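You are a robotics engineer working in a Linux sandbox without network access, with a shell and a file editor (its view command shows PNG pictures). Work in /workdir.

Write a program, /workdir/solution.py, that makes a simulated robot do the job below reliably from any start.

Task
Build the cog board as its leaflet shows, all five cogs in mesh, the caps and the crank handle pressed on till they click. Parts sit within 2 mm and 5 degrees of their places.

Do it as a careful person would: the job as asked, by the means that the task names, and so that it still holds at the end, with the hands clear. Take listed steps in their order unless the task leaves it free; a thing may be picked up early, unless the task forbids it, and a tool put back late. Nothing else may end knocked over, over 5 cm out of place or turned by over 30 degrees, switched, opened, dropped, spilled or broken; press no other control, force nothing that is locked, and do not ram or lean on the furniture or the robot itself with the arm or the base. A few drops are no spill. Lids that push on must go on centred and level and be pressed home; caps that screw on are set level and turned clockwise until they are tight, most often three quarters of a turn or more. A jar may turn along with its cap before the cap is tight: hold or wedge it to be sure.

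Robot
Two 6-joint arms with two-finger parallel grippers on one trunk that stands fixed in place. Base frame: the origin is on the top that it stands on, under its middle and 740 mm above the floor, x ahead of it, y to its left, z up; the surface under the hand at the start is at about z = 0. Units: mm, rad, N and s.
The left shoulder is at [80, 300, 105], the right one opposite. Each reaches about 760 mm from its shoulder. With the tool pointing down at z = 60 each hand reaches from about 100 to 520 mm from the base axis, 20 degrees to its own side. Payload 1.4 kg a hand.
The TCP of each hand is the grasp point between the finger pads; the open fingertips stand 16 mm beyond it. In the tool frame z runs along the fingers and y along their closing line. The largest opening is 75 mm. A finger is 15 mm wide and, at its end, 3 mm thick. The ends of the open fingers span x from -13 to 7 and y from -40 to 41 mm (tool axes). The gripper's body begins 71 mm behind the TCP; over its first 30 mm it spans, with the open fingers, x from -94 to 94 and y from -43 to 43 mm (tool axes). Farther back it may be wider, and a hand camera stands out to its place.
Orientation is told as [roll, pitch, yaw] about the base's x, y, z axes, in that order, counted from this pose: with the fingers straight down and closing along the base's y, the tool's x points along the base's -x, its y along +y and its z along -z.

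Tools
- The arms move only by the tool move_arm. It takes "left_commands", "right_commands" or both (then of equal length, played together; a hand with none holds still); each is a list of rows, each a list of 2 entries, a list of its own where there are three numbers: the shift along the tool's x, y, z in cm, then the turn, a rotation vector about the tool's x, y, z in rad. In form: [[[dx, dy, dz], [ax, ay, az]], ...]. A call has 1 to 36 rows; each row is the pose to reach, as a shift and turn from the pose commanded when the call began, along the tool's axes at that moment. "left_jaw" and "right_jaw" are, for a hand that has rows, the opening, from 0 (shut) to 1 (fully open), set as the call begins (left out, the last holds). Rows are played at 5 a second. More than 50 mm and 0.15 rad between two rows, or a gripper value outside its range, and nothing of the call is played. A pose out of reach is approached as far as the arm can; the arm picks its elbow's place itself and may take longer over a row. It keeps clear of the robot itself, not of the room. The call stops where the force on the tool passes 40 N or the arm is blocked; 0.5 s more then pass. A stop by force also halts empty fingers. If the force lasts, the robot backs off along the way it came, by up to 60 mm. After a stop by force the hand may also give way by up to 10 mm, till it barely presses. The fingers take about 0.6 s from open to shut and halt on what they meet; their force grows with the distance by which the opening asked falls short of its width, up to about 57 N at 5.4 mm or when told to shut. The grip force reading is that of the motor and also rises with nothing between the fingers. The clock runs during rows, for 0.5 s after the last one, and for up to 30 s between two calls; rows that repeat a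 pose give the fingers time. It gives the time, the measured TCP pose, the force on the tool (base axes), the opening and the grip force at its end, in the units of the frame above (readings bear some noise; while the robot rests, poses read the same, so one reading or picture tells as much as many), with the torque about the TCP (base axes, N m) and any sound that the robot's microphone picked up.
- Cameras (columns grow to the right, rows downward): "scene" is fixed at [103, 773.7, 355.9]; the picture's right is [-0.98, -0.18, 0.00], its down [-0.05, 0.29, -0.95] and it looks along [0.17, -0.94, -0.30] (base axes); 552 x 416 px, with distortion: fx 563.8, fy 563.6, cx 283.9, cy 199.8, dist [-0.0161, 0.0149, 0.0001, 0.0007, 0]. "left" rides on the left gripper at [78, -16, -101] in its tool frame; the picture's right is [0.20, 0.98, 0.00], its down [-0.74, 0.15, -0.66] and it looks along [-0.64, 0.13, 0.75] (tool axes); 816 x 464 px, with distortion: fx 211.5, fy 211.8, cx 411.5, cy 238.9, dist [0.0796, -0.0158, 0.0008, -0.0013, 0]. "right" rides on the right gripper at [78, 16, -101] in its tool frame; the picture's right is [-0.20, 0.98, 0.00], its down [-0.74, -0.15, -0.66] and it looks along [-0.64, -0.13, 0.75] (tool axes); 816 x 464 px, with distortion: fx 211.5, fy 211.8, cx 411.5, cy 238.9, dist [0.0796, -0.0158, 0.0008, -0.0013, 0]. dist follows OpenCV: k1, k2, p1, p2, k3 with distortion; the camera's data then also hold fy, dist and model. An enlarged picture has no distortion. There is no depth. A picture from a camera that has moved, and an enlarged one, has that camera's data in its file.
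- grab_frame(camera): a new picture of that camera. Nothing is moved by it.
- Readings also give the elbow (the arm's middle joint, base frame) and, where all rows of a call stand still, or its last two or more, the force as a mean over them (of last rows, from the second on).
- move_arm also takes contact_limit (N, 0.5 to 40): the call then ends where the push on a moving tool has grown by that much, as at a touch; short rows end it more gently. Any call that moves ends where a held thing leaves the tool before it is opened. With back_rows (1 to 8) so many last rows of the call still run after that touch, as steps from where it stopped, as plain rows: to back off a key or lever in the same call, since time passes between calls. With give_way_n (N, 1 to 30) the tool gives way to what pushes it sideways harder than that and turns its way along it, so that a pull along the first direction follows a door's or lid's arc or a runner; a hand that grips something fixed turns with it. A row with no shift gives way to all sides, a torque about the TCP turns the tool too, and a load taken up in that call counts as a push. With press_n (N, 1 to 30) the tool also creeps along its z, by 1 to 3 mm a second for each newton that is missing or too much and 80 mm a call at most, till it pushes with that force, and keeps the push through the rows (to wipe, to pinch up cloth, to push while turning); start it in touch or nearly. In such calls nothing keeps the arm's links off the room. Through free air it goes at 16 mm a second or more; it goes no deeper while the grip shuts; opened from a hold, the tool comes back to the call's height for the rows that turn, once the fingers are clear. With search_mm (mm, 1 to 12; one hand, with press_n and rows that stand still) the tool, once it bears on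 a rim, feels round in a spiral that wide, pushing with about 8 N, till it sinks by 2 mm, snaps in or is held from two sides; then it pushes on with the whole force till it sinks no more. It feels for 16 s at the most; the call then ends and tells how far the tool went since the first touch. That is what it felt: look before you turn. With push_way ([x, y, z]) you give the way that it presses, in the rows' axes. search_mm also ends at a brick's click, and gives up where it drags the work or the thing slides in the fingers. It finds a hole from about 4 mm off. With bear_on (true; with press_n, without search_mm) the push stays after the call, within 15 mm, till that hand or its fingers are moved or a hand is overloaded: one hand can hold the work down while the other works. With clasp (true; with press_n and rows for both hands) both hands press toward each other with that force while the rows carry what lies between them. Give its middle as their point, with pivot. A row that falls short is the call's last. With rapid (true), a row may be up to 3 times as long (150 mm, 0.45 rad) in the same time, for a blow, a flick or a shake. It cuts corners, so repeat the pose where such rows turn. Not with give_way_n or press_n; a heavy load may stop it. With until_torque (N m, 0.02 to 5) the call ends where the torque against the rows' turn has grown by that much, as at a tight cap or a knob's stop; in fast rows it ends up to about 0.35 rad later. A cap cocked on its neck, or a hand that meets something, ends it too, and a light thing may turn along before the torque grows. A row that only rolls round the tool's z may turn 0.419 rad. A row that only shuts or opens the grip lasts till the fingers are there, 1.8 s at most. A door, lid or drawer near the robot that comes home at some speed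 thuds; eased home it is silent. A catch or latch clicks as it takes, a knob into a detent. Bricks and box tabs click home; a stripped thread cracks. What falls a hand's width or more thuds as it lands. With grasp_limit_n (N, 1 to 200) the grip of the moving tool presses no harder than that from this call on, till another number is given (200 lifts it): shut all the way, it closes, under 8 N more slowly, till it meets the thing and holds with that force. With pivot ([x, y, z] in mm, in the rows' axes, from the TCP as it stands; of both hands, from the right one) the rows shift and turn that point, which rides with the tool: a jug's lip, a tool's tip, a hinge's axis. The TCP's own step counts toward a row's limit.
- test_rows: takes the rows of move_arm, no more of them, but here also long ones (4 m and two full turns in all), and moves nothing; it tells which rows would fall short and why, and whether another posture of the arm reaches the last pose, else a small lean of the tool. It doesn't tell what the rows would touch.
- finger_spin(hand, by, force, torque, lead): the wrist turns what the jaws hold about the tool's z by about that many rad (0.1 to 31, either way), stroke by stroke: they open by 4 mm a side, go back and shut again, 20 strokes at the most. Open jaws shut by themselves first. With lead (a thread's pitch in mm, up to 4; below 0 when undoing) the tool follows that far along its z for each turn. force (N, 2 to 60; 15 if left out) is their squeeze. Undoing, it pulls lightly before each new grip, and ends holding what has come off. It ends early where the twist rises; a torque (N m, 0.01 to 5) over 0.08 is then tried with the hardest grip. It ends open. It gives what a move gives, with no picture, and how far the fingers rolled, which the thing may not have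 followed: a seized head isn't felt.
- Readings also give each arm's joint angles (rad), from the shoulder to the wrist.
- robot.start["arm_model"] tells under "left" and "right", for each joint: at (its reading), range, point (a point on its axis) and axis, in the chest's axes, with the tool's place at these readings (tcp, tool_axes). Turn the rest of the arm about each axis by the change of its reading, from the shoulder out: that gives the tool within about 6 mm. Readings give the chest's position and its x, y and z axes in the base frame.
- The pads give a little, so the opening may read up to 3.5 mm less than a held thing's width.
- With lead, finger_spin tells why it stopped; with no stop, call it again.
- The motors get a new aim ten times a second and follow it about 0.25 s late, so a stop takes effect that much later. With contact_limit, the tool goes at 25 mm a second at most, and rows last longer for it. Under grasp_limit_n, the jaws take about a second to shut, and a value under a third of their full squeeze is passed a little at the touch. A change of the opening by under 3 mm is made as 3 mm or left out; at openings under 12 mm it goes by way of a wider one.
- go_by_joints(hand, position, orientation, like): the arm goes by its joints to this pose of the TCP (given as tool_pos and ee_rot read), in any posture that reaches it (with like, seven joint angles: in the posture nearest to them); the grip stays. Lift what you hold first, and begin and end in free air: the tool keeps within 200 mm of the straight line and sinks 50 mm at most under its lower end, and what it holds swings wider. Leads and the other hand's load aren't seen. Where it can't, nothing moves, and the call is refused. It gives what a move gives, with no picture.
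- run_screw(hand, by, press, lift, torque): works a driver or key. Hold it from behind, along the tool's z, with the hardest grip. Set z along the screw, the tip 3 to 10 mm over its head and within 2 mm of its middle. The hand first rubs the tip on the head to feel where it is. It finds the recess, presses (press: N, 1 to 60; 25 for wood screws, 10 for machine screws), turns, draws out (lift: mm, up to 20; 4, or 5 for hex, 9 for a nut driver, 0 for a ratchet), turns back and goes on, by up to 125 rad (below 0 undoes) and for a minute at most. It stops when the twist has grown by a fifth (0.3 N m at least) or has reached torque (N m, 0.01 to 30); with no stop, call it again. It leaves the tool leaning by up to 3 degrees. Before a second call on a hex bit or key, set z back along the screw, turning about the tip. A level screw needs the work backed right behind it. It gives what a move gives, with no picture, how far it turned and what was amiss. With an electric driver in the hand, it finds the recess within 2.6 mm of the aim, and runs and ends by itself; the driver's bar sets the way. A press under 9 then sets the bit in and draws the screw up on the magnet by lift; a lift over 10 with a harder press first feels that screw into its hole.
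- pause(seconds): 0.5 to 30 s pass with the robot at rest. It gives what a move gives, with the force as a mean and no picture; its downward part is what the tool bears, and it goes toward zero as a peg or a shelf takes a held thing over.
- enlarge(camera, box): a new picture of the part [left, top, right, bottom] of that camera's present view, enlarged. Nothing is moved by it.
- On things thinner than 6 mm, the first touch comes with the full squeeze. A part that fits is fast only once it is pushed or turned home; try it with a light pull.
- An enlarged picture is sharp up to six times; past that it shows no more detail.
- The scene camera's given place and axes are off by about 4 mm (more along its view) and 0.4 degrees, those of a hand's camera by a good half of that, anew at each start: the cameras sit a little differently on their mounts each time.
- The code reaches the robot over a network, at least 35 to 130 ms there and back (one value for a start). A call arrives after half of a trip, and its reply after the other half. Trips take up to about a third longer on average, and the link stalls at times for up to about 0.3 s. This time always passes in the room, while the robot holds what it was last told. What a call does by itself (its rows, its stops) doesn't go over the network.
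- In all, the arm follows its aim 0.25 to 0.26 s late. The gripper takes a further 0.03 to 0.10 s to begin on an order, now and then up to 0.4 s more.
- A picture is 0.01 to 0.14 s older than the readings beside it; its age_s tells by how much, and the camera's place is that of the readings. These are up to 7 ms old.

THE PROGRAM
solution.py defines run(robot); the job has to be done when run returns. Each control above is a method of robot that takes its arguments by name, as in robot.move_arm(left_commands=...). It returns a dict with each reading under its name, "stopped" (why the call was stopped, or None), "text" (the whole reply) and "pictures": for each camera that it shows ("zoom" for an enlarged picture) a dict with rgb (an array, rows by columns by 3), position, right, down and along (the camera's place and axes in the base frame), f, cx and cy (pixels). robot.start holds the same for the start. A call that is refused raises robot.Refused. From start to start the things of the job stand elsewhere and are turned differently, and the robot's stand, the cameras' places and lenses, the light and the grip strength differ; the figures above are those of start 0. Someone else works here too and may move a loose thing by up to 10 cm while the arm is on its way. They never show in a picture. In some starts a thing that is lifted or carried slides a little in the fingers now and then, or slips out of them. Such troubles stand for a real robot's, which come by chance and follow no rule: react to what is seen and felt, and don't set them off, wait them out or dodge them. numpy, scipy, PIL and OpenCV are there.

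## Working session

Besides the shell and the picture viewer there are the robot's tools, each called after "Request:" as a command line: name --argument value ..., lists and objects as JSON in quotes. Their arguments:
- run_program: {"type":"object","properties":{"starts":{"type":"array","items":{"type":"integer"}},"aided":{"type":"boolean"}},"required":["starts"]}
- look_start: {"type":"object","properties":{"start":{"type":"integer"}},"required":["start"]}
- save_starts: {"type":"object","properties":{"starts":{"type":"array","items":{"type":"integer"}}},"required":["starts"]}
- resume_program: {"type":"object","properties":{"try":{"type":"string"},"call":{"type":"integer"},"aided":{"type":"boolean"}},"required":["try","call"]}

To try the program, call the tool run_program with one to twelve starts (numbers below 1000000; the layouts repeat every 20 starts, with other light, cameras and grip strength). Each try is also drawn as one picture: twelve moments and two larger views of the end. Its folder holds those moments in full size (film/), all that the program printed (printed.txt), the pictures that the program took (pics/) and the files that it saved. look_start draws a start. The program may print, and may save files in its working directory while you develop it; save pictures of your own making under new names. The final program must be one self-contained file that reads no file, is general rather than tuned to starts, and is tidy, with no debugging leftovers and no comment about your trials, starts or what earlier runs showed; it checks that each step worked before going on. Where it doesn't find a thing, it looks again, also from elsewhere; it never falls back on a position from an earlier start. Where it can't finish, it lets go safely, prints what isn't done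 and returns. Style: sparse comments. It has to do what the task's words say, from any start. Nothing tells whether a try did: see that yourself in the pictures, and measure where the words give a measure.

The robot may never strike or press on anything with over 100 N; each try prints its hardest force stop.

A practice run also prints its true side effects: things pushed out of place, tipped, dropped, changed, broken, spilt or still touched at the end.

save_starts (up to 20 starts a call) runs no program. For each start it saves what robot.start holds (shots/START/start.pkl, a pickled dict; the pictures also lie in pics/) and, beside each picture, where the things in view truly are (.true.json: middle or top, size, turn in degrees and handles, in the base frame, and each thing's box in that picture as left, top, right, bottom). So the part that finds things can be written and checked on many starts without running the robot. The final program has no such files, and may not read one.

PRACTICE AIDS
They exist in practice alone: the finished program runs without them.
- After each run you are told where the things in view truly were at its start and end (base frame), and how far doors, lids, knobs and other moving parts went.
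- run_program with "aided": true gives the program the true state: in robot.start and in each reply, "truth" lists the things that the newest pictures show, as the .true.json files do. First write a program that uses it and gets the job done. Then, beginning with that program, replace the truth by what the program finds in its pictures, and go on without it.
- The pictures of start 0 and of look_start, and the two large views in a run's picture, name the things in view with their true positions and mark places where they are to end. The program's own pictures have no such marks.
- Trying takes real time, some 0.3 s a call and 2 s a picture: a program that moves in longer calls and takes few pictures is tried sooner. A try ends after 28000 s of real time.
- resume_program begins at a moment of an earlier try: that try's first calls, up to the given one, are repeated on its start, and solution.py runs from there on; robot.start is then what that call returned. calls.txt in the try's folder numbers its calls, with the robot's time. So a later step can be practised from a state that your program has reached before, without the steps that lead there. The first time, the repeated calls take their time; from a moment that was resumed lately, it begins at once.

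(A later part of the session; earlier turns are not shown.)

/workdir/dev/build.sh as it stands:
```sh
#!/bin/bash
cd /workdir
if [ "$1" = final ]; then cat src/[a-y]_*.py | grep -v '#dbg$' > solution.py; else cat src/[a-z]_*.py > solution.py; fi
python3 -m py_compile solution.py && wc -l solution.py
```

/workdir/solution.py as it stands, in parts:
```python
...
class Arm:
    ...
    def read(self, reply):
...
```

```bash
cd /workdir/runs; for r in 037_start122 037_start423 037_start430; do echo $r; grep -B4 -A5 "SETBACK.*between" $r/log.txt | cut -c1-200; done; echo; grep -B22 -A3 "SETBACK the orange" 037_start123/log.txt | cut -c1-200;  grep -B2 -A3 "SETBACK the right arm fell" 037_start122/log.txt | cut -c1-200; grep -c "not between" 0[123]*/log.txt | grep -v ":0"; grep -H "leant" 037*/log.txt
```

```text
037_start122
[119 170s] ===== green cog
[120 170s] route green cog 1.2 right 285 0.00 [ 148.06 -407.71    2.3 ]
[124 178s] measure green cog 0.97 [496] [ 147.76 -409.15   -0.11] lean 0.4 [0.03 0.09 0.21]
[127 181s] measure green cog 0.03 [472] [ 147.68 -408.18    0.23] lean 0.4 [0.59 0.48 1.36]
[127 181s] SETBACK the green cog is not between the fingers
[132 187s] route green cog 1.2 right 0 0.00 [ 147.76 -409.15   -0.11]
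[135 190s] measure green cog 0.95 [484] [ 148.59 -356.81   -0.9 ] lean 0.6 [0.07 0.1  0.21]
[142 190s] route green cog 3.1 right 300 -0.20 [ 148.59 -356.81   -0.9 ]
[145 195s] measure green cog 0.98 [502] [ 146.75 -355.4     0.79] lean 0.2 [0.04 0.11 0.23]
[148 198s] measure green cog 0.95 [471] [ 146.45 -354.77    0.09] lean 0.3 [0.03 0.04 0.18]
037_start423
[70 91s] ===== yellow cog
[70 91s] route yellow cog 2.1 left 300 0.30 [ 258.25 -147.31    2.3 ]
[73 97s] measure yellow cog 0.98 [392] [ 253.81 -149.91    5.02] lean 0.1 [0.03 0.11 0.21]
[75 100s] measure yellow cog 0.06 [360] [ 252.65 -150.66    6.55] lean 0.3 [0.24 0.14 1.05]
[75 100s] SETBACK the yellow cog is not between the fingers
[79 106s] route yellow cog 2.3 left 255 0.30 [ 253.81 -149.91    5.02]
[82 110s] measure yellow cog 0.99 [338] [ 260.5  -179.15    5.7 ] lean 0.4 [0.04 0.1  0.25]
[82 110s] route yellow cog 2.8 left 270 0.42 [ 260.5  -179.15    5.7 ]
[85 112s] measure yellow cog 0.98 [384] [ 260.41 -178.68    5.99] lean 0.5 [0.04 0.1  0.19]
[87 114s] measure yellow cog 0.98 [398] [ 261.51 -176.81    5.58] lean 0.6 [0.04 0.05 0.17]
037_start430
[167 201s] ===== green cog
[168 201s] route green cog 1.5 right 0 0.15 [ 256.6  -287.56    2.3 ]
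[172 208s] measure green cog 0.96 [485] [ 253.93 -288.64    4.41] lean 0.3 [0.03 0.09 0.19]
[175 211s] measure green cog 0.01 [433] [ 254.1  -288.9     4.62] lean 0.3 [0.58 0.71 1.48]
[175 211s] SETBACK the green cog is not between the fingers
[180 216s] route green cog 1.6 right 45 0.15 [ 253.93 -288.64    4.41]
[183 218s] measure green cog 0.95 [473] [ 277.08 -348.93    5.07] lean 0.2 [0.07 0.09 0.17]
[184 218s] route green cog 1.5 right 315 0.15 [ 277.08 -348.93    5.07]
[187 224s] measure green cog 0.96 [490] [ 278.1  -349.62    5.14] lean 0.3 [0.03 0.08 0.19]
[190 226s] measure green cog 0.95 [444] [ 279.69 -349.53    5.01] lean 0.2 [0.03 0.04 0.15]

[187 245s] load orange cog 0.96 [270] surprise 0.9 [-0.89 -0.15  0.03  0.11  0.09 -0.33] [0.04 0.05 0.17]
[187 245s] board right True [427 124  61] [534 125  65] doubt 1.6 surprise 2.8 [0.03 0.05 0.07]
[187 245s] measure green cog 0.00 [0] [314.03  57.    20.99] lean 0.0 [0.6  1.57 1.37]
[187 245s] miss [-4.41  0.74 20.64]
[190 247s] load orange cog 0.98 [301] surprise 0.4 [ 0.05 -0.   -0.15 -0.05 -0.01 -0.05] [0.04 0.05 0.16]
[190 247s] board right True [399  47  75] [443  52  86] doubt 1.1 surprise 3.8 [0.03 0.05 0.07]
[190 247s] measure green cog 0.62 [8] [313.86  57.35  20.56] lean 0.1 [0.55 0.46 0.79]
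[190 247s] seat green cog [ 0.14  0.48 -0.43] lean 0.1 turn -1.3
[190 247s] miss [ 0.88 -1.65 -1.85]
[194 251s] settled [  -3.22 -110.09   66.92] peg [  -4.18 -111.59]
[195 252s] dipped 1.0 [-0.7 -0.5 -0.1]
[195 252s] engaged [  -3.79 -111.21   55.93]
[196 254s] lower 46.9 0.00 [  -3.4  -111.48   46.5 ] lean 0.2 [ 1.6  2.3 -0.4]
[197 255s] lower 37.5 0.00 [  -3.09 -111.33   38.75] lean 0.1 [1.  0.8 0.2]
[198 256s] lower 29.8 0.00 [  -3.14 -110.84   32.24] lean 0.2 [-1.   0.1 -0.5]
[199 258s] lower 23.2 0.00 [  -3.62 -110.78   31.26] lean 0.2 [ 0.2 -0.2  6.6]
[200 259s] lower 22.3 0.00 [  -3.63 -110.7    31.25] lean 0.2 [-0.9 -0.6  6. ]
[201 260s] lower 22.3 0.00 [  -3.71 -110.55   31.23] lean 0.2 [ 0.9 -0.1  6.2]
[202 262s] lower 40.2 0.00 [  -3.59 -110.13   38.86] lean 0.1 [-0.6 -1.1 -1.3]
[203 263s] lower 47.9 0.00 [  -3.8  -110.11   47.7 ] lean 0.2 [ 0.1 -0.3 -0.9]
[204 265s] lower 56.7 0.00 [  -3.22 -109.04   57.26] lean 0.1 [-0.6 -1.  -1.9]
[205 266s] lower 66.3 0.00 [  -2.71 -108.06   67.13] lean 0.1 [-0.7 -2.  -1.2]
[205 266s] SETBACK the orange cog does not go down its peg
[212 274s] load orange cog 0.76 [276] surprise 5.6 [ 0.82 -0.01  0.16 -0.9  -1.17 -8.71] [0.05 0.07 0.2 ]
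[212 274s] load orange cog 0.95 [279] surprise 3.3 [ 0.74 -0.01  0.12 -1.39 -2.03 -9.17] [0.04 0.06 0.17]
[212 274s] board right True [484  10  21] [484  20  22] doubt 2.2 surprise 1.1 [0.04 0.09 0.08]
[384 498s] grip handle 16.40 [14.44  0.15 41.42]
[385 503s] REPLY None ['the right forearm leant on something, up to 25 N'] 16.40
[385 503s] SETBACK the right arm fell short of its aim
[386 505s] REPLY None ['the right forearm leant on something, up to 22 N'] 16.40
[392 514s] load handle 0.95 [90] surprise 0.9 [-1.04 -0.04 -0.15  0.03 -0.26 -0.28] [0.08 0.18 0.41]
[392 514s] board right True [466 172   0] [467 172   0] doubt 2.5 surprise 1.5 [0.1  0.1  0.14]
016_start11/log.txt:1
017_start3/log.txt:1
019_start33/log.txt:1
019_start67/log.txt:1
020_start102/log.txt:1
020_start103/log.txt:1
020_start105/log.txt:2
023_start100/log.txt:1
024_start1006/log.txt:1
024_start1008/log.txt:1
025_start104/log.txt:1
026_start200/log.txt:1
026_start202/log.txt:1
026_start203/log.txt:1
026_start205/log.txt:1
027_start220/log.txt:1
030_start106/log.txt:1
030_start302/log.txt:1
031_start109/log.txt:1
032_start110/log.txt:1
034_start121/log.txt:1
034_start123/log.txt:1
034_start128/log.txt:1
037_start122/log.txt:1
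037_start423/log.txt:1
037_start430/log.txt:1
037_start122/log.txt:[385 503s] REPLY None ['the right forearm leant on something, up to 25 N'] 16.40
037_start122/log.txt:[386 505s] REPLY None ['the right forearm leant on something, up to 22 N'] 16.40
```

```bash
cd /workdir/dev; cp -r ../src src_037; ./build.sh final; cd ..; grep -nE "note\(|snap\(|trace\(|_extra|#dbg|\.force|open\(|pickle|import |truth|TEST|start [0-9]" solution.py; awk 'length>120{print FILENAME": "FNR": "length}' solution.py; python3 -m pyflakes solution.py 2>&1 | head; python3 - <<'E'
import ast,re
s=open('/workdir/solution.py').read(); t=ast.parse(s)
names=set()
for n in ast.walk(t):
    if isinstance(n,(ast.FunctionDef,ast.ClassDef)): names.add(n.name)
    if isinstance(n,ast.Name) and isinstance(n.ctx,ast.Store) and n.id.isupper(): names.add(n.id)
    if isinstance(n,ast.Attribute) and isinstance(n.ctx,ast.Store): names.add(n.attr)
print('used once:',[x for x in sorted(names) if len(re.findall(r'\b%s\b'%x,s))<2])
loads={n.attr for n in ast.walk(t) if isinstance(n,ast.Attribute) and isinstance(n.ctx,ast.Load)}
print('attrs never read:',sorted({n.attr for n in ast.walk(t) if isinstance(n,ast.Attribute) and isinstance(n.ctx,ast.Store)}-loads))
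for f in ast.walk(t):
    if isinstance(f,ast.FunctionDef):
        st={n.id for n in ast.walk(f) if isinstance(n,ast.Name) and isinstance(n.ctx,ast.Store)}|{a.arg for a in f.args.args}
        ld={n.id for n in ast.walk(f) if isinstance(n,ast.Name) and isinstance(n.ctx,ast.Load)}
        u=st-ld-{'_','self'}
        if u: print(f.name,u)
E
grep -n "#" solution.py | grep -v -- "-----"
```

```text
1836 solution.py
2:import cv2
3:import numpy as np
4:from scipy.spatial import ConvexHull
5:from scipy.spatial.transform import Rotation
1068:        doubt = np.sqrt(np.trace(covariance[:3, :3]) + 200 ** 2 * np.trace(covariance[3:, 3:]))
1074:                    and np.trace(fit.covariance[:3, :3]) < 3 ** 2)
python3.13: No module named pyflakes
used once: []
attrs never read: []
313:# hue, hue tolerance, least and most saturation, least value
620:# Errors of an arm's readings: joint offsets, sag, tool, base, and what is left at the present pose.
1015:    # pictures
1064:    # the board
1129:    # the parts
1243:MOST_SWING = 1.62  # farther in, the wrist meets the mast between the arms
1285:    # moving about
1314:    # looking round
1397:    # planning
1539:    # handling
1641:    # putting on
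1763:    # the whole job
```

```bash
cd /workdir; sed -n '/^COLOURS/,/^# -* arms$/p' solution.py
```

```text
COLOURS = {"wood": (34, 15, 0.25, 0.72, 0.25), "red": (358, 14, 0.42, 1, 0.14),
           "yellow": (50, 10, 0.5, 1, 0.2), "blue": (213, 14, 0.42, 1, 0.2),
           "green": (110, 28, 0.35, 1, 0.12), "orange": (21, 10, 0.64, 1, 0.2),
           "purple": (275, 25, 0.26, 1, 0.1), "dark": (0, 200, -1, 0.2, -1)}
BRUSH = np.ones((5, 5), np.uint8)


def pick(image, u):
    return image[np.clip(np.rint(u[..., 1]).astype(int), 0, image.shape[0] - 1),
                 np.clip(np.rint(u[..., 0]).astype(int), 0, image.shape[1] - 1)]


def white_balance(picture):
    """Gains that make the gripper's body, always in view, a neutral grey."""
    image = cv2.GaussianBlur(picture["rgb"].astype(np.float32), (0, 0), 1.5)
    grey = np.median(image[370:450, 350:460].reshape(-1, 3), 0) + 1e-3
    return (grey.mean() / grey * (52 / grey.mean()) ** 0.6).astype(np.float32)


def camera_pose(picture):
    axes = np.c_[picture["right"], picture["down"], picture["along"]]
    return pose(picture["position"], Rotation.from_matrix(axes).as_matrix())


class View:
    """An undistorted, colour-balanced picture."""

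    def __init__(self, picture, gain):
        self.f, self.centre = picture["f"], np.array([picture["cx"], picture["cy"]]) - 0.5
        rgb = picture["rgb"]
        self.size = np.array(rgb.shape[1::-1])
        self.valid = np.ones(rgb.shape[:2], np.uint8)
        if "dist" in picture:
            K = [np.array([[self.f, 0, self.centre[0]], [0, fy, self.centre[1]], [0, 0, 1]])
                 for fy in (picture["fy"], self.f)]
            maps = cv2.initUndistortRectifyMap(K[0], np.array(picture["dist"]), None, K[1],
                                               rgb.shape[1::-1], cv2.CV_32FC1)
            rgb = cv2.remap(rgb, *maps, cv2.INTER_CUBIC)
            y, x = np.indices(rgb.shape[:2])
            near = np.hypot(x - self.centre[0], y - self.centre[1]) < 1.85 * self.f
            self.valid = (near & self.inside(np.dstack(maps), 2)).astype(np.uint8)
        self.image = cv2.GaussianBlur(rgb.astype(np.float32), (0, 0), 0.7) * gain
        self.hsv = cv2.split(cv2.cvtColor(self.image / 255, cv2.COLOR_RGB2HSV))
        self.masks = {}

    def pixels(self, X):
        return X[..., :2] / np.maximum(X[..., 2:], 1e-3) * self.f + self.centre

    def ray(self, u):
        return np.r_[(u - self.centre) / self.f, 1]

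    def inside(self, u, margin):
        return ((u >= margin) & (u < self.size - margin)).all(-1)

    def mask(self, colour):
        if colour not in self.masks:
            h, s, v = self.hsv
            if colour == "board":
                found = self.mask("wood") + self.mask("red") > 0
            elif colour == "white":
                r, g, b = cv2.split(self.image)
                found = (s < 0.17) & (v > 0.4) & (r + b > 1.87 * g) & ((b < 1.13 * r) | (v > 0.75))
            else:
                hue, band, low, high, value = COLOURS[colour]
                glare = np.clip(v - 0.65, 0, 0.35)
                found = (np.abs(wrap(h - hue, 360)) < band) & (s > low * (1 - glare)) & (s <= high) & (v > value)
                if colour == "dark":
                    found &= v < 0.38
            self.masks[colour] = (found & (self.valid > 0)).astype(np.float32)
        return self.masks[colour]

    def slope(self, blur=0):
        """How fast the colour changes, in shares of the brightness per pixel."""
        image = np.log(self.image + 20)
        image = cv2.GaussianBlur(image, (0, 0), blur) if blur else image
        return np.sqrt((cv2.Sobel(image, -1, 1, 0) ** 2 + cv2.Sobel(image, -1, 0, 1) ** 2).sum(2)) / 8

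    def edges(self, u, n, reach, colour, lenient=False):
        """Offsets along n to the nearest edge of that colour, and which were found."""
        t = np.arange(-reach - 3, reach + 3.01, 0.5)
        grid = (u[:, None] + n[:, None] * t[:, None]).astype(np.float32)

        def across(image):
            return cv2.remap(image, grid[..., 0], grid[..., 1], cv2.INTER_LINEAR, borderMode=cv2.BORDER_REPLICATE)

        line, t = across(self.image), t[6:-6]
        slope = norm(line[:, 7:-5] - line[:, 5:-7], axis=2)
        own = across(self.mask(colour or "wood"))
        if colour:
            drop = np.clip(own[:, 1:-11] - own[:, 11:-1], 0, 1)
            score = np.minimum(slope, 25) * np.maximum(drop, 0.45 * lenient) + 0.02 * slope * (drop > 0.4)
        else:
            score = slope * own[:, 2:-10] * 0.7
        peak = np.zeros(slope.shape, bool)
        peak[:, 1:-1] = (slope[:, 1:-1] >= slope[:, :-2]) & (slope[:, 1:-1] > slope[:, 2:])
        score = score * peak * np.exp(-0.7 * (t / reach) ** 2)
        i, k = np.arange(len(u)), np.clip(score.argmax(1), 1, len(t) - 2)
        a, b, c = slope[i, k - 1], slope[i, k], slope[i, k + 1]
        offset = t[k] + 0.25 * np.clip((a - c) / np.minimum(a - 2 * b + c, -1e-6), -1, 1)
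        return offset, (score[i, k] > 2.5) & (pick(self.valid, u + n * (offset[:, None] + 3)) > 0)


def hidden(X, blockers, margin):
    """Which points (camera frame) lie behind any of the convex blockers."""
    out = np.zeros(len(X), bool)
    for planes, T in blockers:
        normals = planes[:, :3] @ T[:3, :3].T
        room = margin + normals @ T[:3, 3] - planes[:, 3]
        rate = X @ normals.T
        with np.errstate(divide="ignore", invalid="ignore"):
            t = room / rate
        enter = np.where(rate < 0, t, 0).max(1)
        leave = np.where(rate > 0, t, 1).min(1)
        out |= enter < np.minimum(leave, 1)
    return out


class Fit:
    """Pose of a model in the camera frame from its silhouette edges, given a prior."""

    def __init__(self, views, layers, prior, covariance, blockers, reaches, margin=1.0):
        self.pose = prior
        belief = np.linalg.inv(covariance)
        for reach in reaches:
            matches, seen = self.match(views, layers, blockers, reach, margin)
            P, u, n, f, layer = matches
            for _ in range(3):
                X = apply(self.pose, P)
                miss = ((X[:, :2] / X[:, 2:] - u) * n).sum(1) * X[:, 2]
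                pull = np.c_[n, -(X[:, :2] * n).sum(1) / X[:, 2]]
                J = np.c_[pull, np.cross(X - self.pose[:3, 3], pull)]
                pixel = X[:, 2] / f
                scale = np.maximum(reach / 4, 0.35 * pixel)
                weight = 1 / (1 + (miss / scale) ** 2) / ((0.6 * pixel) ** 2 + 0.04 + (reach / 3) ** 2)
                self.information = J.T @ (J * weight[:, None])
                self.pose = nudge(self.pose, -np.linalg.solve(
                    self.information + belief, J.T @ (weight * miss) + belief @ between(prior, self.pose)))
        agree = np.abs(miss) < 0.3 + 0.6 * pixel
        self.seen = seen
        self.agree = np.bincount(layer[agree], minlength=len(layers))
        self.quality = self.agree.sum() / (seen.sum() + 5)
        self.covariance = np.linalg.inv(self.information + belief)
        shift = between(prior, self.pose)
        self.surprise = np.sqrt(shift @ belief @ shift)

    def match(self, views, layers, blockers, reach, margin):
        found, seen = [np.zeros((0, 9))], np.zeros(len(layers), int)
        for view in views:
            for k, (mesh, colour) in enumerate(layers):
                if colour is None and reach > 2.5:
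                    continue
                P, u, n = mesh.outline(view, self.pose)
                X = apply(self.pose, P)
                free = ~hidden(X, blockers, margin)
                if not free.any():
                    continue
                P, u, n = P[free], u[free], n[free]
                span = np.clip(reach * view.f / np.median(X[free, 2]), 1.5, 45)
                offset, ok = view.edges(u, n, span, colour, reach < 2.2)
                u = (u + n * offset[:, None] - view.centre) / view.f
                found.append(np.c_[P, u, n, np.full(len(P), view.f), np.full(len(P), k)][ok])
                seen[k] += len(P)
        found = np.vstack(found)
        return (found[:, :3], found[:, 3:5], found[:, 5:7], found[:, 7], found[:, 8].astype(int)), seen


# ---------------------------------------------------------------- finding things

def spread(T, sigma):
    """Covariance of a pose whose uncertainties are given along the axes of T."""
    A = np.kron(np.eye(2), T[:3, :3]) * sigma
    return A @ A.T


def hand_mask(view, tool, width):
    palm = np.array([[(25, -52, z), (25, 52, z), (-96, 52, z), (-96, -52, z)] for z in (-125, -60)], float)
    return cv2.dilate(Mesh(palm, *fingers(width)).mask(view, tool), BRUSH)


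def guess_board(view, camera, covered):
    """Rough poses of the board, from a top view of the wood-coloured area."""
    cell = 5.0
    x, y = np.mgrid[0:620:cell, -650:650:cell]
    X = apply(inv(camera), np.dstack([x, y, np.full(x.shape, 17.0)]))
    u = view.pixels(X)
    known = (X[..., 2] > 0) & view.inside(u, 0) & (pick(view.valid, u) > 0) & (pick(covered, u) == 0)
    wood, red = (pick(view.mask(colour), u) * known for colour in ("wood", "red"))
    parts = sum(pick(view.mask(kind.colour), u) for kind in KINDS) > 0
    other = (known & ~parts & (wood == 0)).astype(np.float32)
    offsets = np.dstack(np.mgrid[-42:43, -42:43]) * cell
    found = []
    for yaw in np.arange(60) * PI / 30:
        p = offsets @ rot([0, 0, yaw])[:2, :2]
        out = (np.abs(p) - BOARD_HALF).max(2)
        inside, rim = out < 0, (out > 5) & (out < 25)
        strip = (np.abs(p[..., 0]) < 68) & (np.abs(p[..., 1] - 153) < 12)
        terms = (wood, inside - 2.0 * rim - strip), (other, 0.5 * rim - inside), (red, 3 * strip)
        score = sum(cv2.filter2D(image, -1, kernel.astype(np.float32), borderType=cv2.BORDER_CONSTANT)
                    for image, kernel in terms)
        k = score.argmax()
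        found.append((score.flat[k], spin(yaw, [x.flat[k], y.flat[k], 0])))
    score, best = max(found, key=lambda f: f[0])
    return [best, best @ spin(PI)] if score > 400 else []


def find_pegs(shots):
    """The five pegs in the board's frame, from (view, board pose, covered pixels) triples."""
    x, y = np.mgrid[-55:55:0.6, -150:140:0.6]
    spots = np.dstack([x, y, np.zeros(x.shape)])
    total, count = np.zeros(x.shape), np.zeros(x.shape)
    marks = [(a, r, z) for a in (90, -90) for r, z in ((5, 25), (5, 31), (5, 37), (5, 43), (5, 47), (3.3, 55))]
    marks += [(a, 3.3, 56.3) for a in (-45, 0, 45)] + [(a, 5, BOARD_TOP) for a in (135, 180, 225)]
    for view, T, covered in shots:
        away = (spots - inv(T)[:3, 3]) * [1, 1, 0]
        away /= norm(away, axis=2, keepdims=True)
        slope = view.slope()
        slope = slope / (slope + 0.05)
        scale = view.f / T[2, 3]
        ridge = cv2.GaussianBlur(slope, (0, 0), max(0.2 * scale, 0.4)) - cv2.GaussianBlur(slope, (0, 0), max(scale, 2))
        usable = cv2.erode((view.mask("wood") + view.mask("orange") > 0) & (1 - covered), BRUSH)
        for angle, r, z in marks:
            edge = spots + away @ rot([0, 0, np.radians(angle)]).T * r + [0, 0, z]
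            u = view.pixels(apply(T, edge)).astype(np.float32)
            ok = view.inside(u, 3) & (pick(usable, u) > 0)
            total += ok * cv2.remap(ridge, u[..., 0], u[..., 1], cv2.INTER_LINEAR)
            count += ok
    score = (total / (count + 10)).astype(np.float32)
    peaks = np.flatnonzero(score == cv2.dilate(score, BRUSH))
    peaks = peaks[np.argsort(-score.flat[peaks])[:120]]
    places, worth = np.c_[x.flat[peaks], y.flat[peaks]], score.flat[peaks]
    step = places[:, None] - places
    chains, value = [[k] for k in range(len(peaks))], worth
    for link in LINKS_BETWEEN_PEGS:
        options = value[:, None] - 0.003 * (norm(step, axis=2) - link) ** 2 - 9 * (step[..., 1] < 10)
        chains = [chains[j] + [k] for k, j in enumerate(options.argmax(0))]
        value = options.max(0) + worth
    return places[chains[value.argmax()]]


def overlap(a, b):
    return (a & b).sum() / max((a | b).sum(), 1)


def centroid(mask):
    m = cv2.moments(mask.astype(np.uint8), True)
    return np.array([m["m10"], m["m01"]]) / max(m["m00"], 1)


def lay_on(view, camera, u, height):
    """Where a pixel's ray meets a level plane."""
    ray = camera[:3, :3] @ view.ray(u)
    return camera[:3, 3] + ray * (height - camera[2, 3]) / min(ray[2], -1e-3)


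def find_parts(view, camera, covered, kind, ground, attitudes):
    """(score, pose) of each patch of colour that has the outline of such a part in one of these attitudes."""
    clear = (view.valid > 0) & (covered == 0)
    colour = ((view.mask(kind.colour) > 0) & clear).astype(np.uint8)
    colour = cv2.morphologyEx(colour, cv2.MORPH_CLOSE, np.ones((3, 3), np.uint8))
    _, labels, stats, middles = cv2.connectedComponentsWithStats(colour)
    centre = np.array([0, 0, 0.45 * kind.height])
    found = []
    for k in np.flatnonzero(stats[1:, 4] > 25) + 1:
        level = ground(lay_on(view, camera, middles[k], centre[2]))
        p = lay_on(view, camera, middles[k], level + centre[2])
        size = stats[k, 4] * (apply(inv(camera), p)[2] / view.f) ** 2 / (4 * kind.radius * max(kind.radius, centre[2]))
        if not (0 < p[0] < 580 and abs(p[1]) < 720 and 0.15 < size < 3):
            continue
        patch, tries, shift = labels == k, [], np.zeros(3)
        for R in attitudes:
            height = level - ((kind.mesh.points - centre) @ R[2]).min()
            p = lay_on(view, camera, middles[k], height)
            for _ in range(3 if not tries else 1 if R[2, 2] > 0.999 else 2):
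                T = pose(p + shift - R @ centre, R)
                whole = kind.mesh.mask(view, inv(camera) @ T) > 0
                shown = whole & clear
                if shown.any():
                    shift = shift + p - lay_on(view, camera, centroid(shown), height)
            tries.append((overlap(shown, patch) * min(0.3 + shown.sum() / (whole.sum() + 1), 1), T))
        score, T = max(tries, key=lambda t: t[0])
        if score > 0.45:
            found.append((score, T))
    return found


def turn_to_pin(view, T, known=False):
    """The red cog's pose turned by whole teeth so that its x axis runs through the pin.

    A turn that is `known` is kept unless the disc is seen to be bare there.
    """
    turns = [T @ spin(k * PI / 8) for k in range(16)]
    probe = [(CRANK + dx, dy, z) for dx in (-1.5, 1.5) for dy in (-1.5, 1.5) for z in (15, 17.5, 20)]
    wood = view.mask("wood") * COGS[0].mesh.mask(view, T) - 0.5 * view.mask("red")
    scores = [pick(wood, view.pixels(apply(turn, probe))).mean() for turn in turns]
    return T if known and (scores[0] > -0.3 or max(scores) < 0.3) else turns[np.argmax(scores)]


# ---------------------------------------------------------------- arms
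```

Request:
run_program --starts '[7100,7121,7142,7163,7184,7205,7226]'

```text
start 7100: the program ran to its end; ended at 444 s after 382 calls; force stops 0; side effects: none; picture: runs/038_start7100/film.png
truly, at the start (base frame, mm): cog board middle [290.0, -130.0, 29.0], turned -90.0 degrees; red cog middle [275.0, 150.0, 17.0], turned 142.0 degrees; yellow cog middle [255.0, -380.0, 17.0], turned -154.0 degrees; blue cog middle [405.0, 145.0, 17.0], turned 68.0 degrees; green cog middle [99.0, -438.0, 13.0], turned -166.0 degrees; orange cog middle [345.0, -390.0, 17.0], turned -6.0 degrees; white peg cap middle [250.0, 237.0, 13.0], turned -90.0 degrees; white peg cap middle [310.0, 237.0, 13.0], turned -90.0 degrees; white peg cap middle [370.0, 237.0, 13.0], turned -90.0 degrees; white peg cap middle [345.0, -480.0, 13.0], turned -90.0 degrees; white peg cap middle [428.0, -385.0, 13.0], turned -90.0 degrees; purple crank handle middle [428.0, -475.0, 27.0], turned -90.0 degrees; big cog tray middle [340.0, 175.0, 6.0], turned -90.0 degrees; small cog tray middle [340.0, -430.0, 6.0], turned -90.0 degrees; cog board leaflet middle [598.0, -23.0, 133.0], turned -90.0 degrees
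truly, at the end (base frame, mm): cog board middle [290.0, -130.0, 29.0], turned -90.0 degrees; red cog middle [281.0, -39.0, 34.0], turned -90.0 degrees; yellow cog middle [309.0, -93.0, 34.0], turned -75.0 degrees; blue cog middle [281.0, -141.0, 34.0], turned 47.0 degrees; green cog middle [314.0, -193.0, 34.0], turned 29.0 degrees; orange cog middle [285.0, -242.0, 34.0], turned 42.0 degrees; white peg cap middle [281.0, -39.0, 57.0], turned -131.0 degrees; white peg cap middle [310.0, -93.0, 57.0], turned -128.0 degrees; white peg cap middle [282.0, -141.0, 57.0], turned -139.0 degrees; white peg cap middle [286.0, -242.0, 57.0], turned -53.0 degrees; white peg cap middle [314.0, -193.0, 57.0], turned -70.0 degrees; purple crank handle middle [280.0, -66.0, 56.0], turned -9.0 degrees; small cog tray middle [340.0, -430.0, 6.0], turned -90.0 degrees; big cog tray middle [340.0, 175.0, 6.0], turned -90.0 degrees
The cog board is built.

start 7121: the program ran to its end; ended at 431 s after 352 calls; force stops 0; side effects: none; picture: runs/038_start7121/film.png
truly, at the start (base frame, mm): cog board middle [240.0, 20.0, 29.0], turned -90.0 degrees; red cog middle [225.0, 300.0, 17.0], turned 142.0 degrees; yellow cog middle [205.0, -265.0, 17.0], turned -146.0 degrees; blue cog middle [355.0, 295.0, 17.0], turned 68.0 degrees; green cog middle [222.0, -353.0, 17.0], turned -72.0 degrees; orange cog middle [296.0, -263.0, 17.0], turned 2.0 degrees; white peg cap middle [200.0, 387.0, 13.0], turned -90.0 degrees; white peg cap middle [260.0, 387.0, 13.0], turned -90.0 degrees; white peg cap middle [320.0, 387.0, 13.0], turned -90.0 degrees; white peg cap middle [308.0, -352.0, 13.0], turned -82.0 degrees; white peg cap middle [377.0, -247.0,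 13.0], turned -82.0 degrees; purple crank handle middle [389.0, -336.0, 27.0], turned -82.0 degrees; small cog tray middle [296.0, -303.0, 6.0], turned -82.0 degrees; big cog tray middle [290.0, 325.0, 6.0], turned -90.0 degrees; cog board leaflet middle [552.0, 176.0, 133.0], turned -88.0 degrees
truly, at the end (base frame, mm): cog board middle [240.0, 20.0, 29.0], turned -90.0 degrees; red cog middle [231.0, 110.0, 34.0], turned -89.0 degrees; yellow cog middle [260.0, 57.0, 34.0], turned -31.0 degrees; blue cog middle [232.0, 9.0, 34.0], turned 74.0 degrees; green cog middle [265.0, -43.0, 34.0], turned 66.0 degrees; orange cog middle [236.0, -92.0, 34.0], turned 37.0 degrees; white peg cap middle [231.0, 111.0, 57.0], turned 180.0 degrees; white peg cap middle [260.0, 57.0, 57.0], turned -170.0 degrees; white peg cap middle [232.0, 9.0, 57.0], turned -170.0 degrees; white peg cap middle [236.0, -92.0, 57.0], turned -23.0 degrees; white peg cap middle [264.0, -43.0, 57.0], turned -29.0 degrees; purple crank handle middle [231.0, 84.0, 56.0], turned 7.0 degrees; big cog tray middle [290.0, 325.0, 6.0], turned -90.0 degrees; small cog tray middle [296.0, -303.0, 6.0], turned -82.0 degrees; cog board leaflet middle [552.0, 176.0, 133.0], turned -88.0 degrees
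The cog board is built.

start 7142: the program ran to its end; ended at 487 s after 396 calls; force stops 0; side effects: none; picture: runs/038_start7142/film.png
truly, at the start (base frame, mm): cog board middle [290.0, -130.0, 29.0], turned -90.0 degrees; red cog middle [275.0, 150.0, 17.0], turned 142.0 degrees; yellow cog middle [259.0, -473.0, 17.0], turned 162.0 degrees; blue cog middle [405.0, 145.0, 17.0], turned 68.0 degrees; green cog middle [149.0, -405.0, 13.0], turned 4.0 degrees; orange cog middle [353.0, -406.0, 17.0], turned -1.0 degrees; white peg cap middle [250.0, 237.0, 13.0], turned -90.0 degrees; white peg cap middle [310.0, 237.0, 13.0], turned -90.0 degrees; white peg cap middle [370.0, 237.0, 13.0], turned -90.0 degrees; white peg cap middle [360.0, -496.0, 13.0], turned -85.0 degrees; purple crank handle middle [443.0, -484.0, 27.0], turned -85.0 degrees; big cog tray middle [340.0, 175.0, 6.0], turned -90.0 degrees; small cog tray middle [351.0, -447.0, 6.0], turned -85.0 degrees; cog board leaflet middle [595.0, 16.0, 133.0], turned -93.0 degrees
truly, at the end (base frame, mm): cog board middle [290.0, -130.0, 29.0], turned -90.0 degrees; red cog middle [281.0, -39.0, 34.0], turned -91.0 degrees; yellow cog middle [310.0, -93.0, 34.0], turned -73.0 degrees; blue cog middle [281.0, -142.0, 34.0], turned 46.0 degrees; green cog middle [313.0, -193.0, 34.0], turned 171.0 degrees; orange cog middle [286.0, -242.0, 34.0], turned 47.0 degrees; white peg cap middle [309.0, -93.0, 57.0], turned -150.0 degrees; white peg cap middle [281.0, -39.0, 57.0], turned -151.0 degrees; white peg cap middle [281.0, -141.0, 57.0], turned -171.0 degrees; white peg cap middle [286.0, -242.0, 57.0], turned -44.0 degrees; white peg cap middle [314.0, -193.0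, 57.0], turned -65.0 degrees; purple crank handle middle [281.0, -66.0, 56.0], turned -6.0 degrees; small cog tray middle [351.0, -447.0, 6.0], turned -85.0 degrees; big cog tray middle [340.0, 175.0, 6.0], turned -90.0 degrees
the blue cog is not between the fingers
the green cog does not go down its peg
The cog board is built.

start 7163: the program ran to its end; ended at 482 s after 355 calls; force stops 0; side effects: none; picture: runs/038_start7163/film.png
truly, at the start (base frame, mm): cog board middle [290.0, 120.0, 29.0], turned -90.0 degrees; red cog middle [275.0, 400.0, 17.0], turned 142.0 degrees; yellow cog middle [254.0, -150.0, 17.0], turned -151.0 degrees; blue cog middle [405.0, 395.0, 17.0], turned 68.0 degrees; green cog middle [274.0, -258.0, 17.0], turned -155.0 degrees; orange cog middle [344.0, -155.0, 17.0], turned -3.0 degrees; white peg cap middle [250.0, 487.0, 13.0], turned -90.0 degrees; white peg cap middle [310.0, 487.0, 13.0], turned -90.0 degrees; white peg cap middle [370.0, 487.0, 13.0], turned -90.0 degrees; white peg cap middle [348.0, -245.0, 13.0], turned -87.0 degrees; white peg cap middle [427.0, -146.0, 13.0], turned -87.0 degrees; purple crank handle middle [431.0, -236.0, 27.0], turned -87.0 degrees; small cog tray middle [341.0, -195.0, 6.0], turned -87.0 degrees; big cog tray middle [340.0, 425.0, 6.0], turned -90.0 degrees; cog board leaflet middle [598.0, 232.0, 133.0], turned -90.0 degrees
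truly, at the end (base frame, mm): cog board middle [290.0, 120.0, 29.0], turned -90.0 degrees; red cog middle [281.0, 211.0, 34.0], turned -92.0 degrees; yellow cog middle [309.0, 157.0, 34.0], turned -164.0 degrees; blue cog middle [282.0, 109.0, 34.0], turned 21.0 degrees; green cog middle [314.0, 57.0, 34.0], turned -79.0 degrees; orange cog middle [286.0, 8.0, 34.0], turned 10.0 degrees; white peg cap middle [310.0, 157.0, 57.0], turned -160.0 degrees; white peg cap middle [281.0, 211.0, 57.0], turned -141.0 degrees; white peg cap middle [282.0, 109.0, 57.0], turned -160.0 degrees; white peg cap middle [286.0, 8.0, 57.0], turned -49.0 degrees; purple crank handle middle [280.0, 185.0, 56.0], turned -1.0 degrees; big cog tray middle [340.0, 425.0, 6.0], turned -90.0 degrees; small cog tray middle [341.0, -195.0, 6.0], turned -87.0 degrees; cog board leaflet middle [598.0, 232.0, 133.0], turned -90.0 degrees
the blue cog is not between the fingers
The cog board is built.

start 7184: the program ran to its end; ended at 406 s after 333 calls; force stops 0; side effects: none; picture: runs/038_start7184/film.png
truly, at the start (base frame, mm): cog board middle [290.0, -230.0, 29.0], turned -90.0 degrees; red cog middle [275.0, 50.0, 17.0], turned 142.0 degrees; yellow cog middle [276.0, -598.0, 17.0], turned 129.0 degrees; blue cog middle [405.0, 45.0, 17.0], turned 68.0 degrees; green cog middle [109.0, -505.0, 13.0], turned 62.0 degrees; orange cog middle [353.0, -494.0, 17.0], turned 4.0 degrees; white peg cap middle [250.0, 137.0, 13.0], turned -90.0 degrees; white peg cap middle [310.0, 137.0, 13.0], turned -90.0 degrees; white peg cap middle [370.0, 137.0, 13.0], turned -90.0 degrees; white peg cap middle [368.0, -583.0, 13.0], turned -80.0 degrees; white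 peg cap middle [434.0, -476.0, 13.0], turned -80.0 degrees; purple crank handle middle [449.0, -564.0, 27.0], turned -80.0 degrees; small cog tray middle [355.0, -535.0, 6.0], turned -80.0 degrees; big cog tray middle [340.0, 75.0, 6.0], turned -90.0 degrees
truly, at the end (base frame, mm): cog board middle [290.0, -230.0, 29.0], turned -90.0 degrees; red cog middle [281.0, -140.0, 34.0], turned -92.0 degrees; yellow cog middle [310.0, -193.0, 34.0], turned -71.0 degrees; blue cog middle [281.0, -242.0, 34.0], turned 44.0 degrees; green cog middle [314.0, -293.0, 34.0], turned 105.0 degrees; orange cog middle [286.0, -342.0, 34.0], turned 68.0 degrees; white peg cap middle [282.0, -242.0, 57.0], turned -136.0 degrees; white peg cap middle [281.0, -139.0, 57.0], turned -108.0 degrees; white peg cap middle [310.0, -193.0, 57.0], turned -132.0 degrees; white peg cap middle [286.0, -342.0, 57.0], turned -49.0 degrees; white peg cap middle [314.0, -293.0, 57.0], turned 11.0 degrees; purple crank handle middle [280.0, -166.0, 56.0], turned -9.0 degrees; small cog tray middle [355.0, -535.0, 6.0], turned -80.0 degrees; big cog tray middle [340.0, 75.0, 6.0], turned -90.0 degrees
The cog board is built.

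start 7205: the program ran to its end; ended at 471 s after 371 calls; force stops 0; side effects: none; picture: runs/038_start7205/film.png
truly, at the start (base frame, mm): cog board middle [290.0, -130.0, 29.0], turned -90.0 degrees; red cog middle [275.0, 150.0, 17.0], turned 142.0 degrees; yellow cog middle [118.0, -423.0, 13.0], turned 165.0 degrees; blue cog middle [405.0, 145.0, 17.0], turned 68.0 degrees; green cog middle [184.0, -518.0, 13.0], turned -26.0 degrees; orange cog middle [360.0, -409.0, 17.0], turned -9.0 degrees; white peg cap middle [310.0, 237.0, 13.0], turned -90.0 degrees; white peg cap middle [370.0, 237.0, 13.0], turned -90.0 degrees; white peg cap middle [356.0, -499.0, 13.0], turned -93.0 degrees; white peg cap middle [443.0, -408.0, 13.0], turned -93.0 degrees; purple crank handle middle [439.0, -498.0, 27.0], turned -93.0 degrees; big cog tray middle [340.0, 175.0, 6.0], turned -90.0 degrees; small cog tray middle [353.0, -449.0, 6.0], turned -93.0 degrees; cog board leaflet middle [588.0, -14.0, 133.0], turned -90.0 degrees
truly, at the end (base frame, mm): cog board middle [290.0, -130.0, 29.0], turned -90.0 degrees; red cog middle [281.0, -39.0, 34.0], turned -91.0 degrees; yellow cog middle [310.0, -93.0, 34.0], turned -73.0 degrees; blue cog middle [282.0, -141.0, 34.0], turned 46.0 degrees; green cog middle [313.0, -193.0, 34.0], turned -5.0 degrees; orange cog middle [285.0, -242.0, 34.0], turned 40.0 degrees; white peg cap middle [282.0, -141.0, 57.0], turned -150.0 degrees; white peg cap middle [310.0, -93.0, 57.0], turned -130.0 degrees; white peg cap middle [281.0, -39.0, 57.0], turned -132.0 degrees; white peg cap middle [286.0, -242.0, 57.0], turned -53.0 degrees; white peg cap middle [314.0, -193.0, 57.0], turned -72.0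 degrees; purple crank handle middle [280.0, -66.0, 56.0], turned 57.0 degrees; small cog tray middle [353.0, -449.0, 6.0], turned -93.0 degrees; big cog tray middle [340.0, 175.0, 6.0], turned -90.0 degrees
The cog board is built.

start 7226: the program ran to its end; ended at 500 s after 381 calls; force stops 0; side effects: none; picture: runs/038_start7226/film.png
truly, at the start (base frame, mm): cog board middle [290.0, -30.0, 29.0], turned -90.0 degrees; red cog middle [275.0, 250.0, 17.0], turned 142.0 degrees; yellow cog middle [261.0, -284.0, 17.0], turned -150.0 degrees; blue cog middle [405.0, 245.0, 17.0], turned 68.0 degrees; green cog middle [169.0, -355.0, 13.0], turned 138.0 degrees; orange cog middle [351.0, -288.0, 17.0], turned -2.0 degrees; white peg cap middle [250.0, 337.0, 13.0], turned -90.0 degrees; white peg cap middle [310.0, 337.0, 13.0], turned -90.0 degrees; white peg cap middle [370.0, 337.0, 13.0], turned -90.0 degrees; white peg cap middle [358.0, -378.0, 13.0], turned -86.0 degrees; white peg cap middle [434.0, -277.0, 13.0], turned -86.0 degrees; purple crank handle middle [440.0, -367.0, 27.0], turned -86.0 degrees; big cog tray middle [340.0, 275.0, 6.0], turned -90.0 degrees; small cog tray middle [349.0, -328.0, 6.0], turned -86.0 degrees; cog board leaflet middle [600.0, 78.0, 133.0], turned -88.0 degrees
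truly, at the end (base frame, mm): cog board middle [290.0, -30.0, 29.0], turned -90.0 degrees; red cog middle [281.0, 61.0, 34.0], turned -91.0 degrees; yellow cog middle [309.0, 7.0, 34.0], turned -29.0 degrees; blue cog middle [281.0, -42.0, 34.0], turned 21.0 degrees; green cog middle [314.0, -93.0, 34.0], turned -43.0 degrees; orange cog middle [286.0, -142.0, 34.0], turned 40.0 degrees; white peg cap middle [281.0, 61.0, 57.0], turned -154.0 degrees; white peg cap middle [310.0, 7.0, 57.0], turned -152.0 degrees; white peg cap middle [282.0, -41.0, 57.0], turned -153.0 degrees; white peg cap middle [286.0, -142.0, 57.0], turned -38.0 degrees; white peg cap middle [314.0, -93.0, 57.0], turned -47.0 degrees; purple crank handle middle [280.0, 34.0, 56.0], turned -7.0 degrees; small cog tray middle [349.0, -328.0, 6.0], turned -86.0 degrees; big cog tray middle [340.0, 275.0, 6.0], turned -90.0 degrees
The cog board is built.
```

View /workdir/runs/038_start7163/film.png

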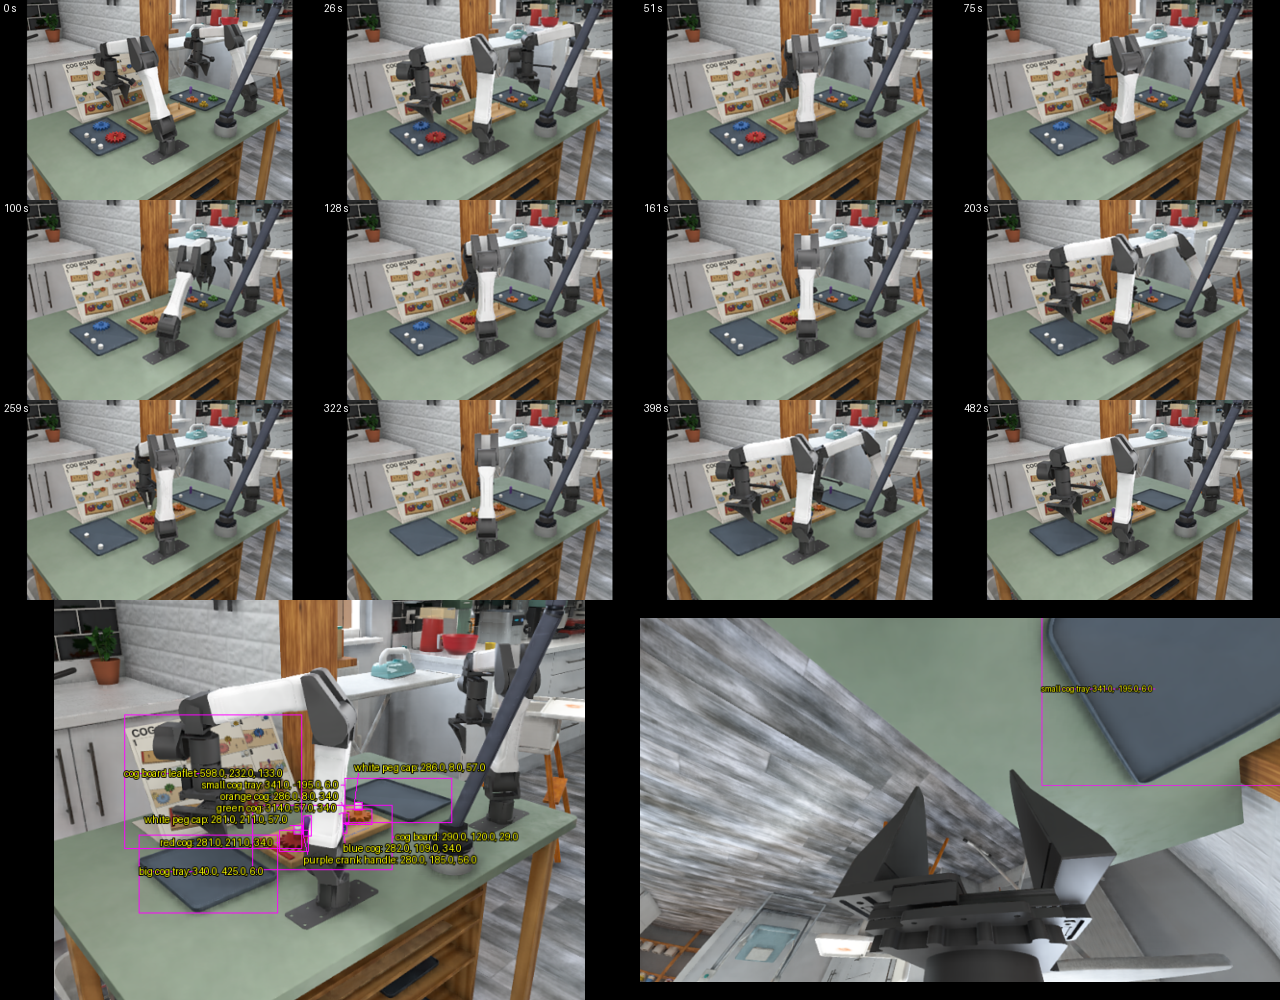

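```bash
cd /workdir; md5sum solution.py; grep -c "#dbg\|_extra" solution.py; ls runs/038_start7163 runs/038_start7163/film; ls runs/038_start7163/pics | tail -8; head -5 runs/038_start7163/calls.txt | cut -c1-200; grep -c "snap" runs/038*/calls.txt
```

```text
36f8a103a840606fe17d87fd0662523a  solution.py
0
runs/038_start7163:
calls.txt
film
film.png
pics
printed.txt
solution.py

runs/038_start7163/film:
00_0s.png
01_26s.png
02_51s.png
03_75s.png
04_100s.png
05_128s.png
06_161s.png
07_203s.png
08_259s.png
09_322s.png
10_398s.png
11_482s.png
378_left.json
378_left.png
379_zoom.json
379_zoom.png
381_left.json
381_left.png
382_zoom.json
382_zoom.png
1 0.9 s go_by_joints
2 3.3 s move_arm
3 4.2 s go_by_joints
4 6.7 s move_arm
5 6.8 s grab_frame
runs/038_start7100/calls.txt:0
runs/038_start7121/calls.txt:0
runs/038_start7142/calls.txt:0
runs/038_start7163/calls.txt:0
runs/038_start7184/calls.txt:0
runs/038_start7205/calls.txt:0
runs/038_start7226/calls.txt:0
```

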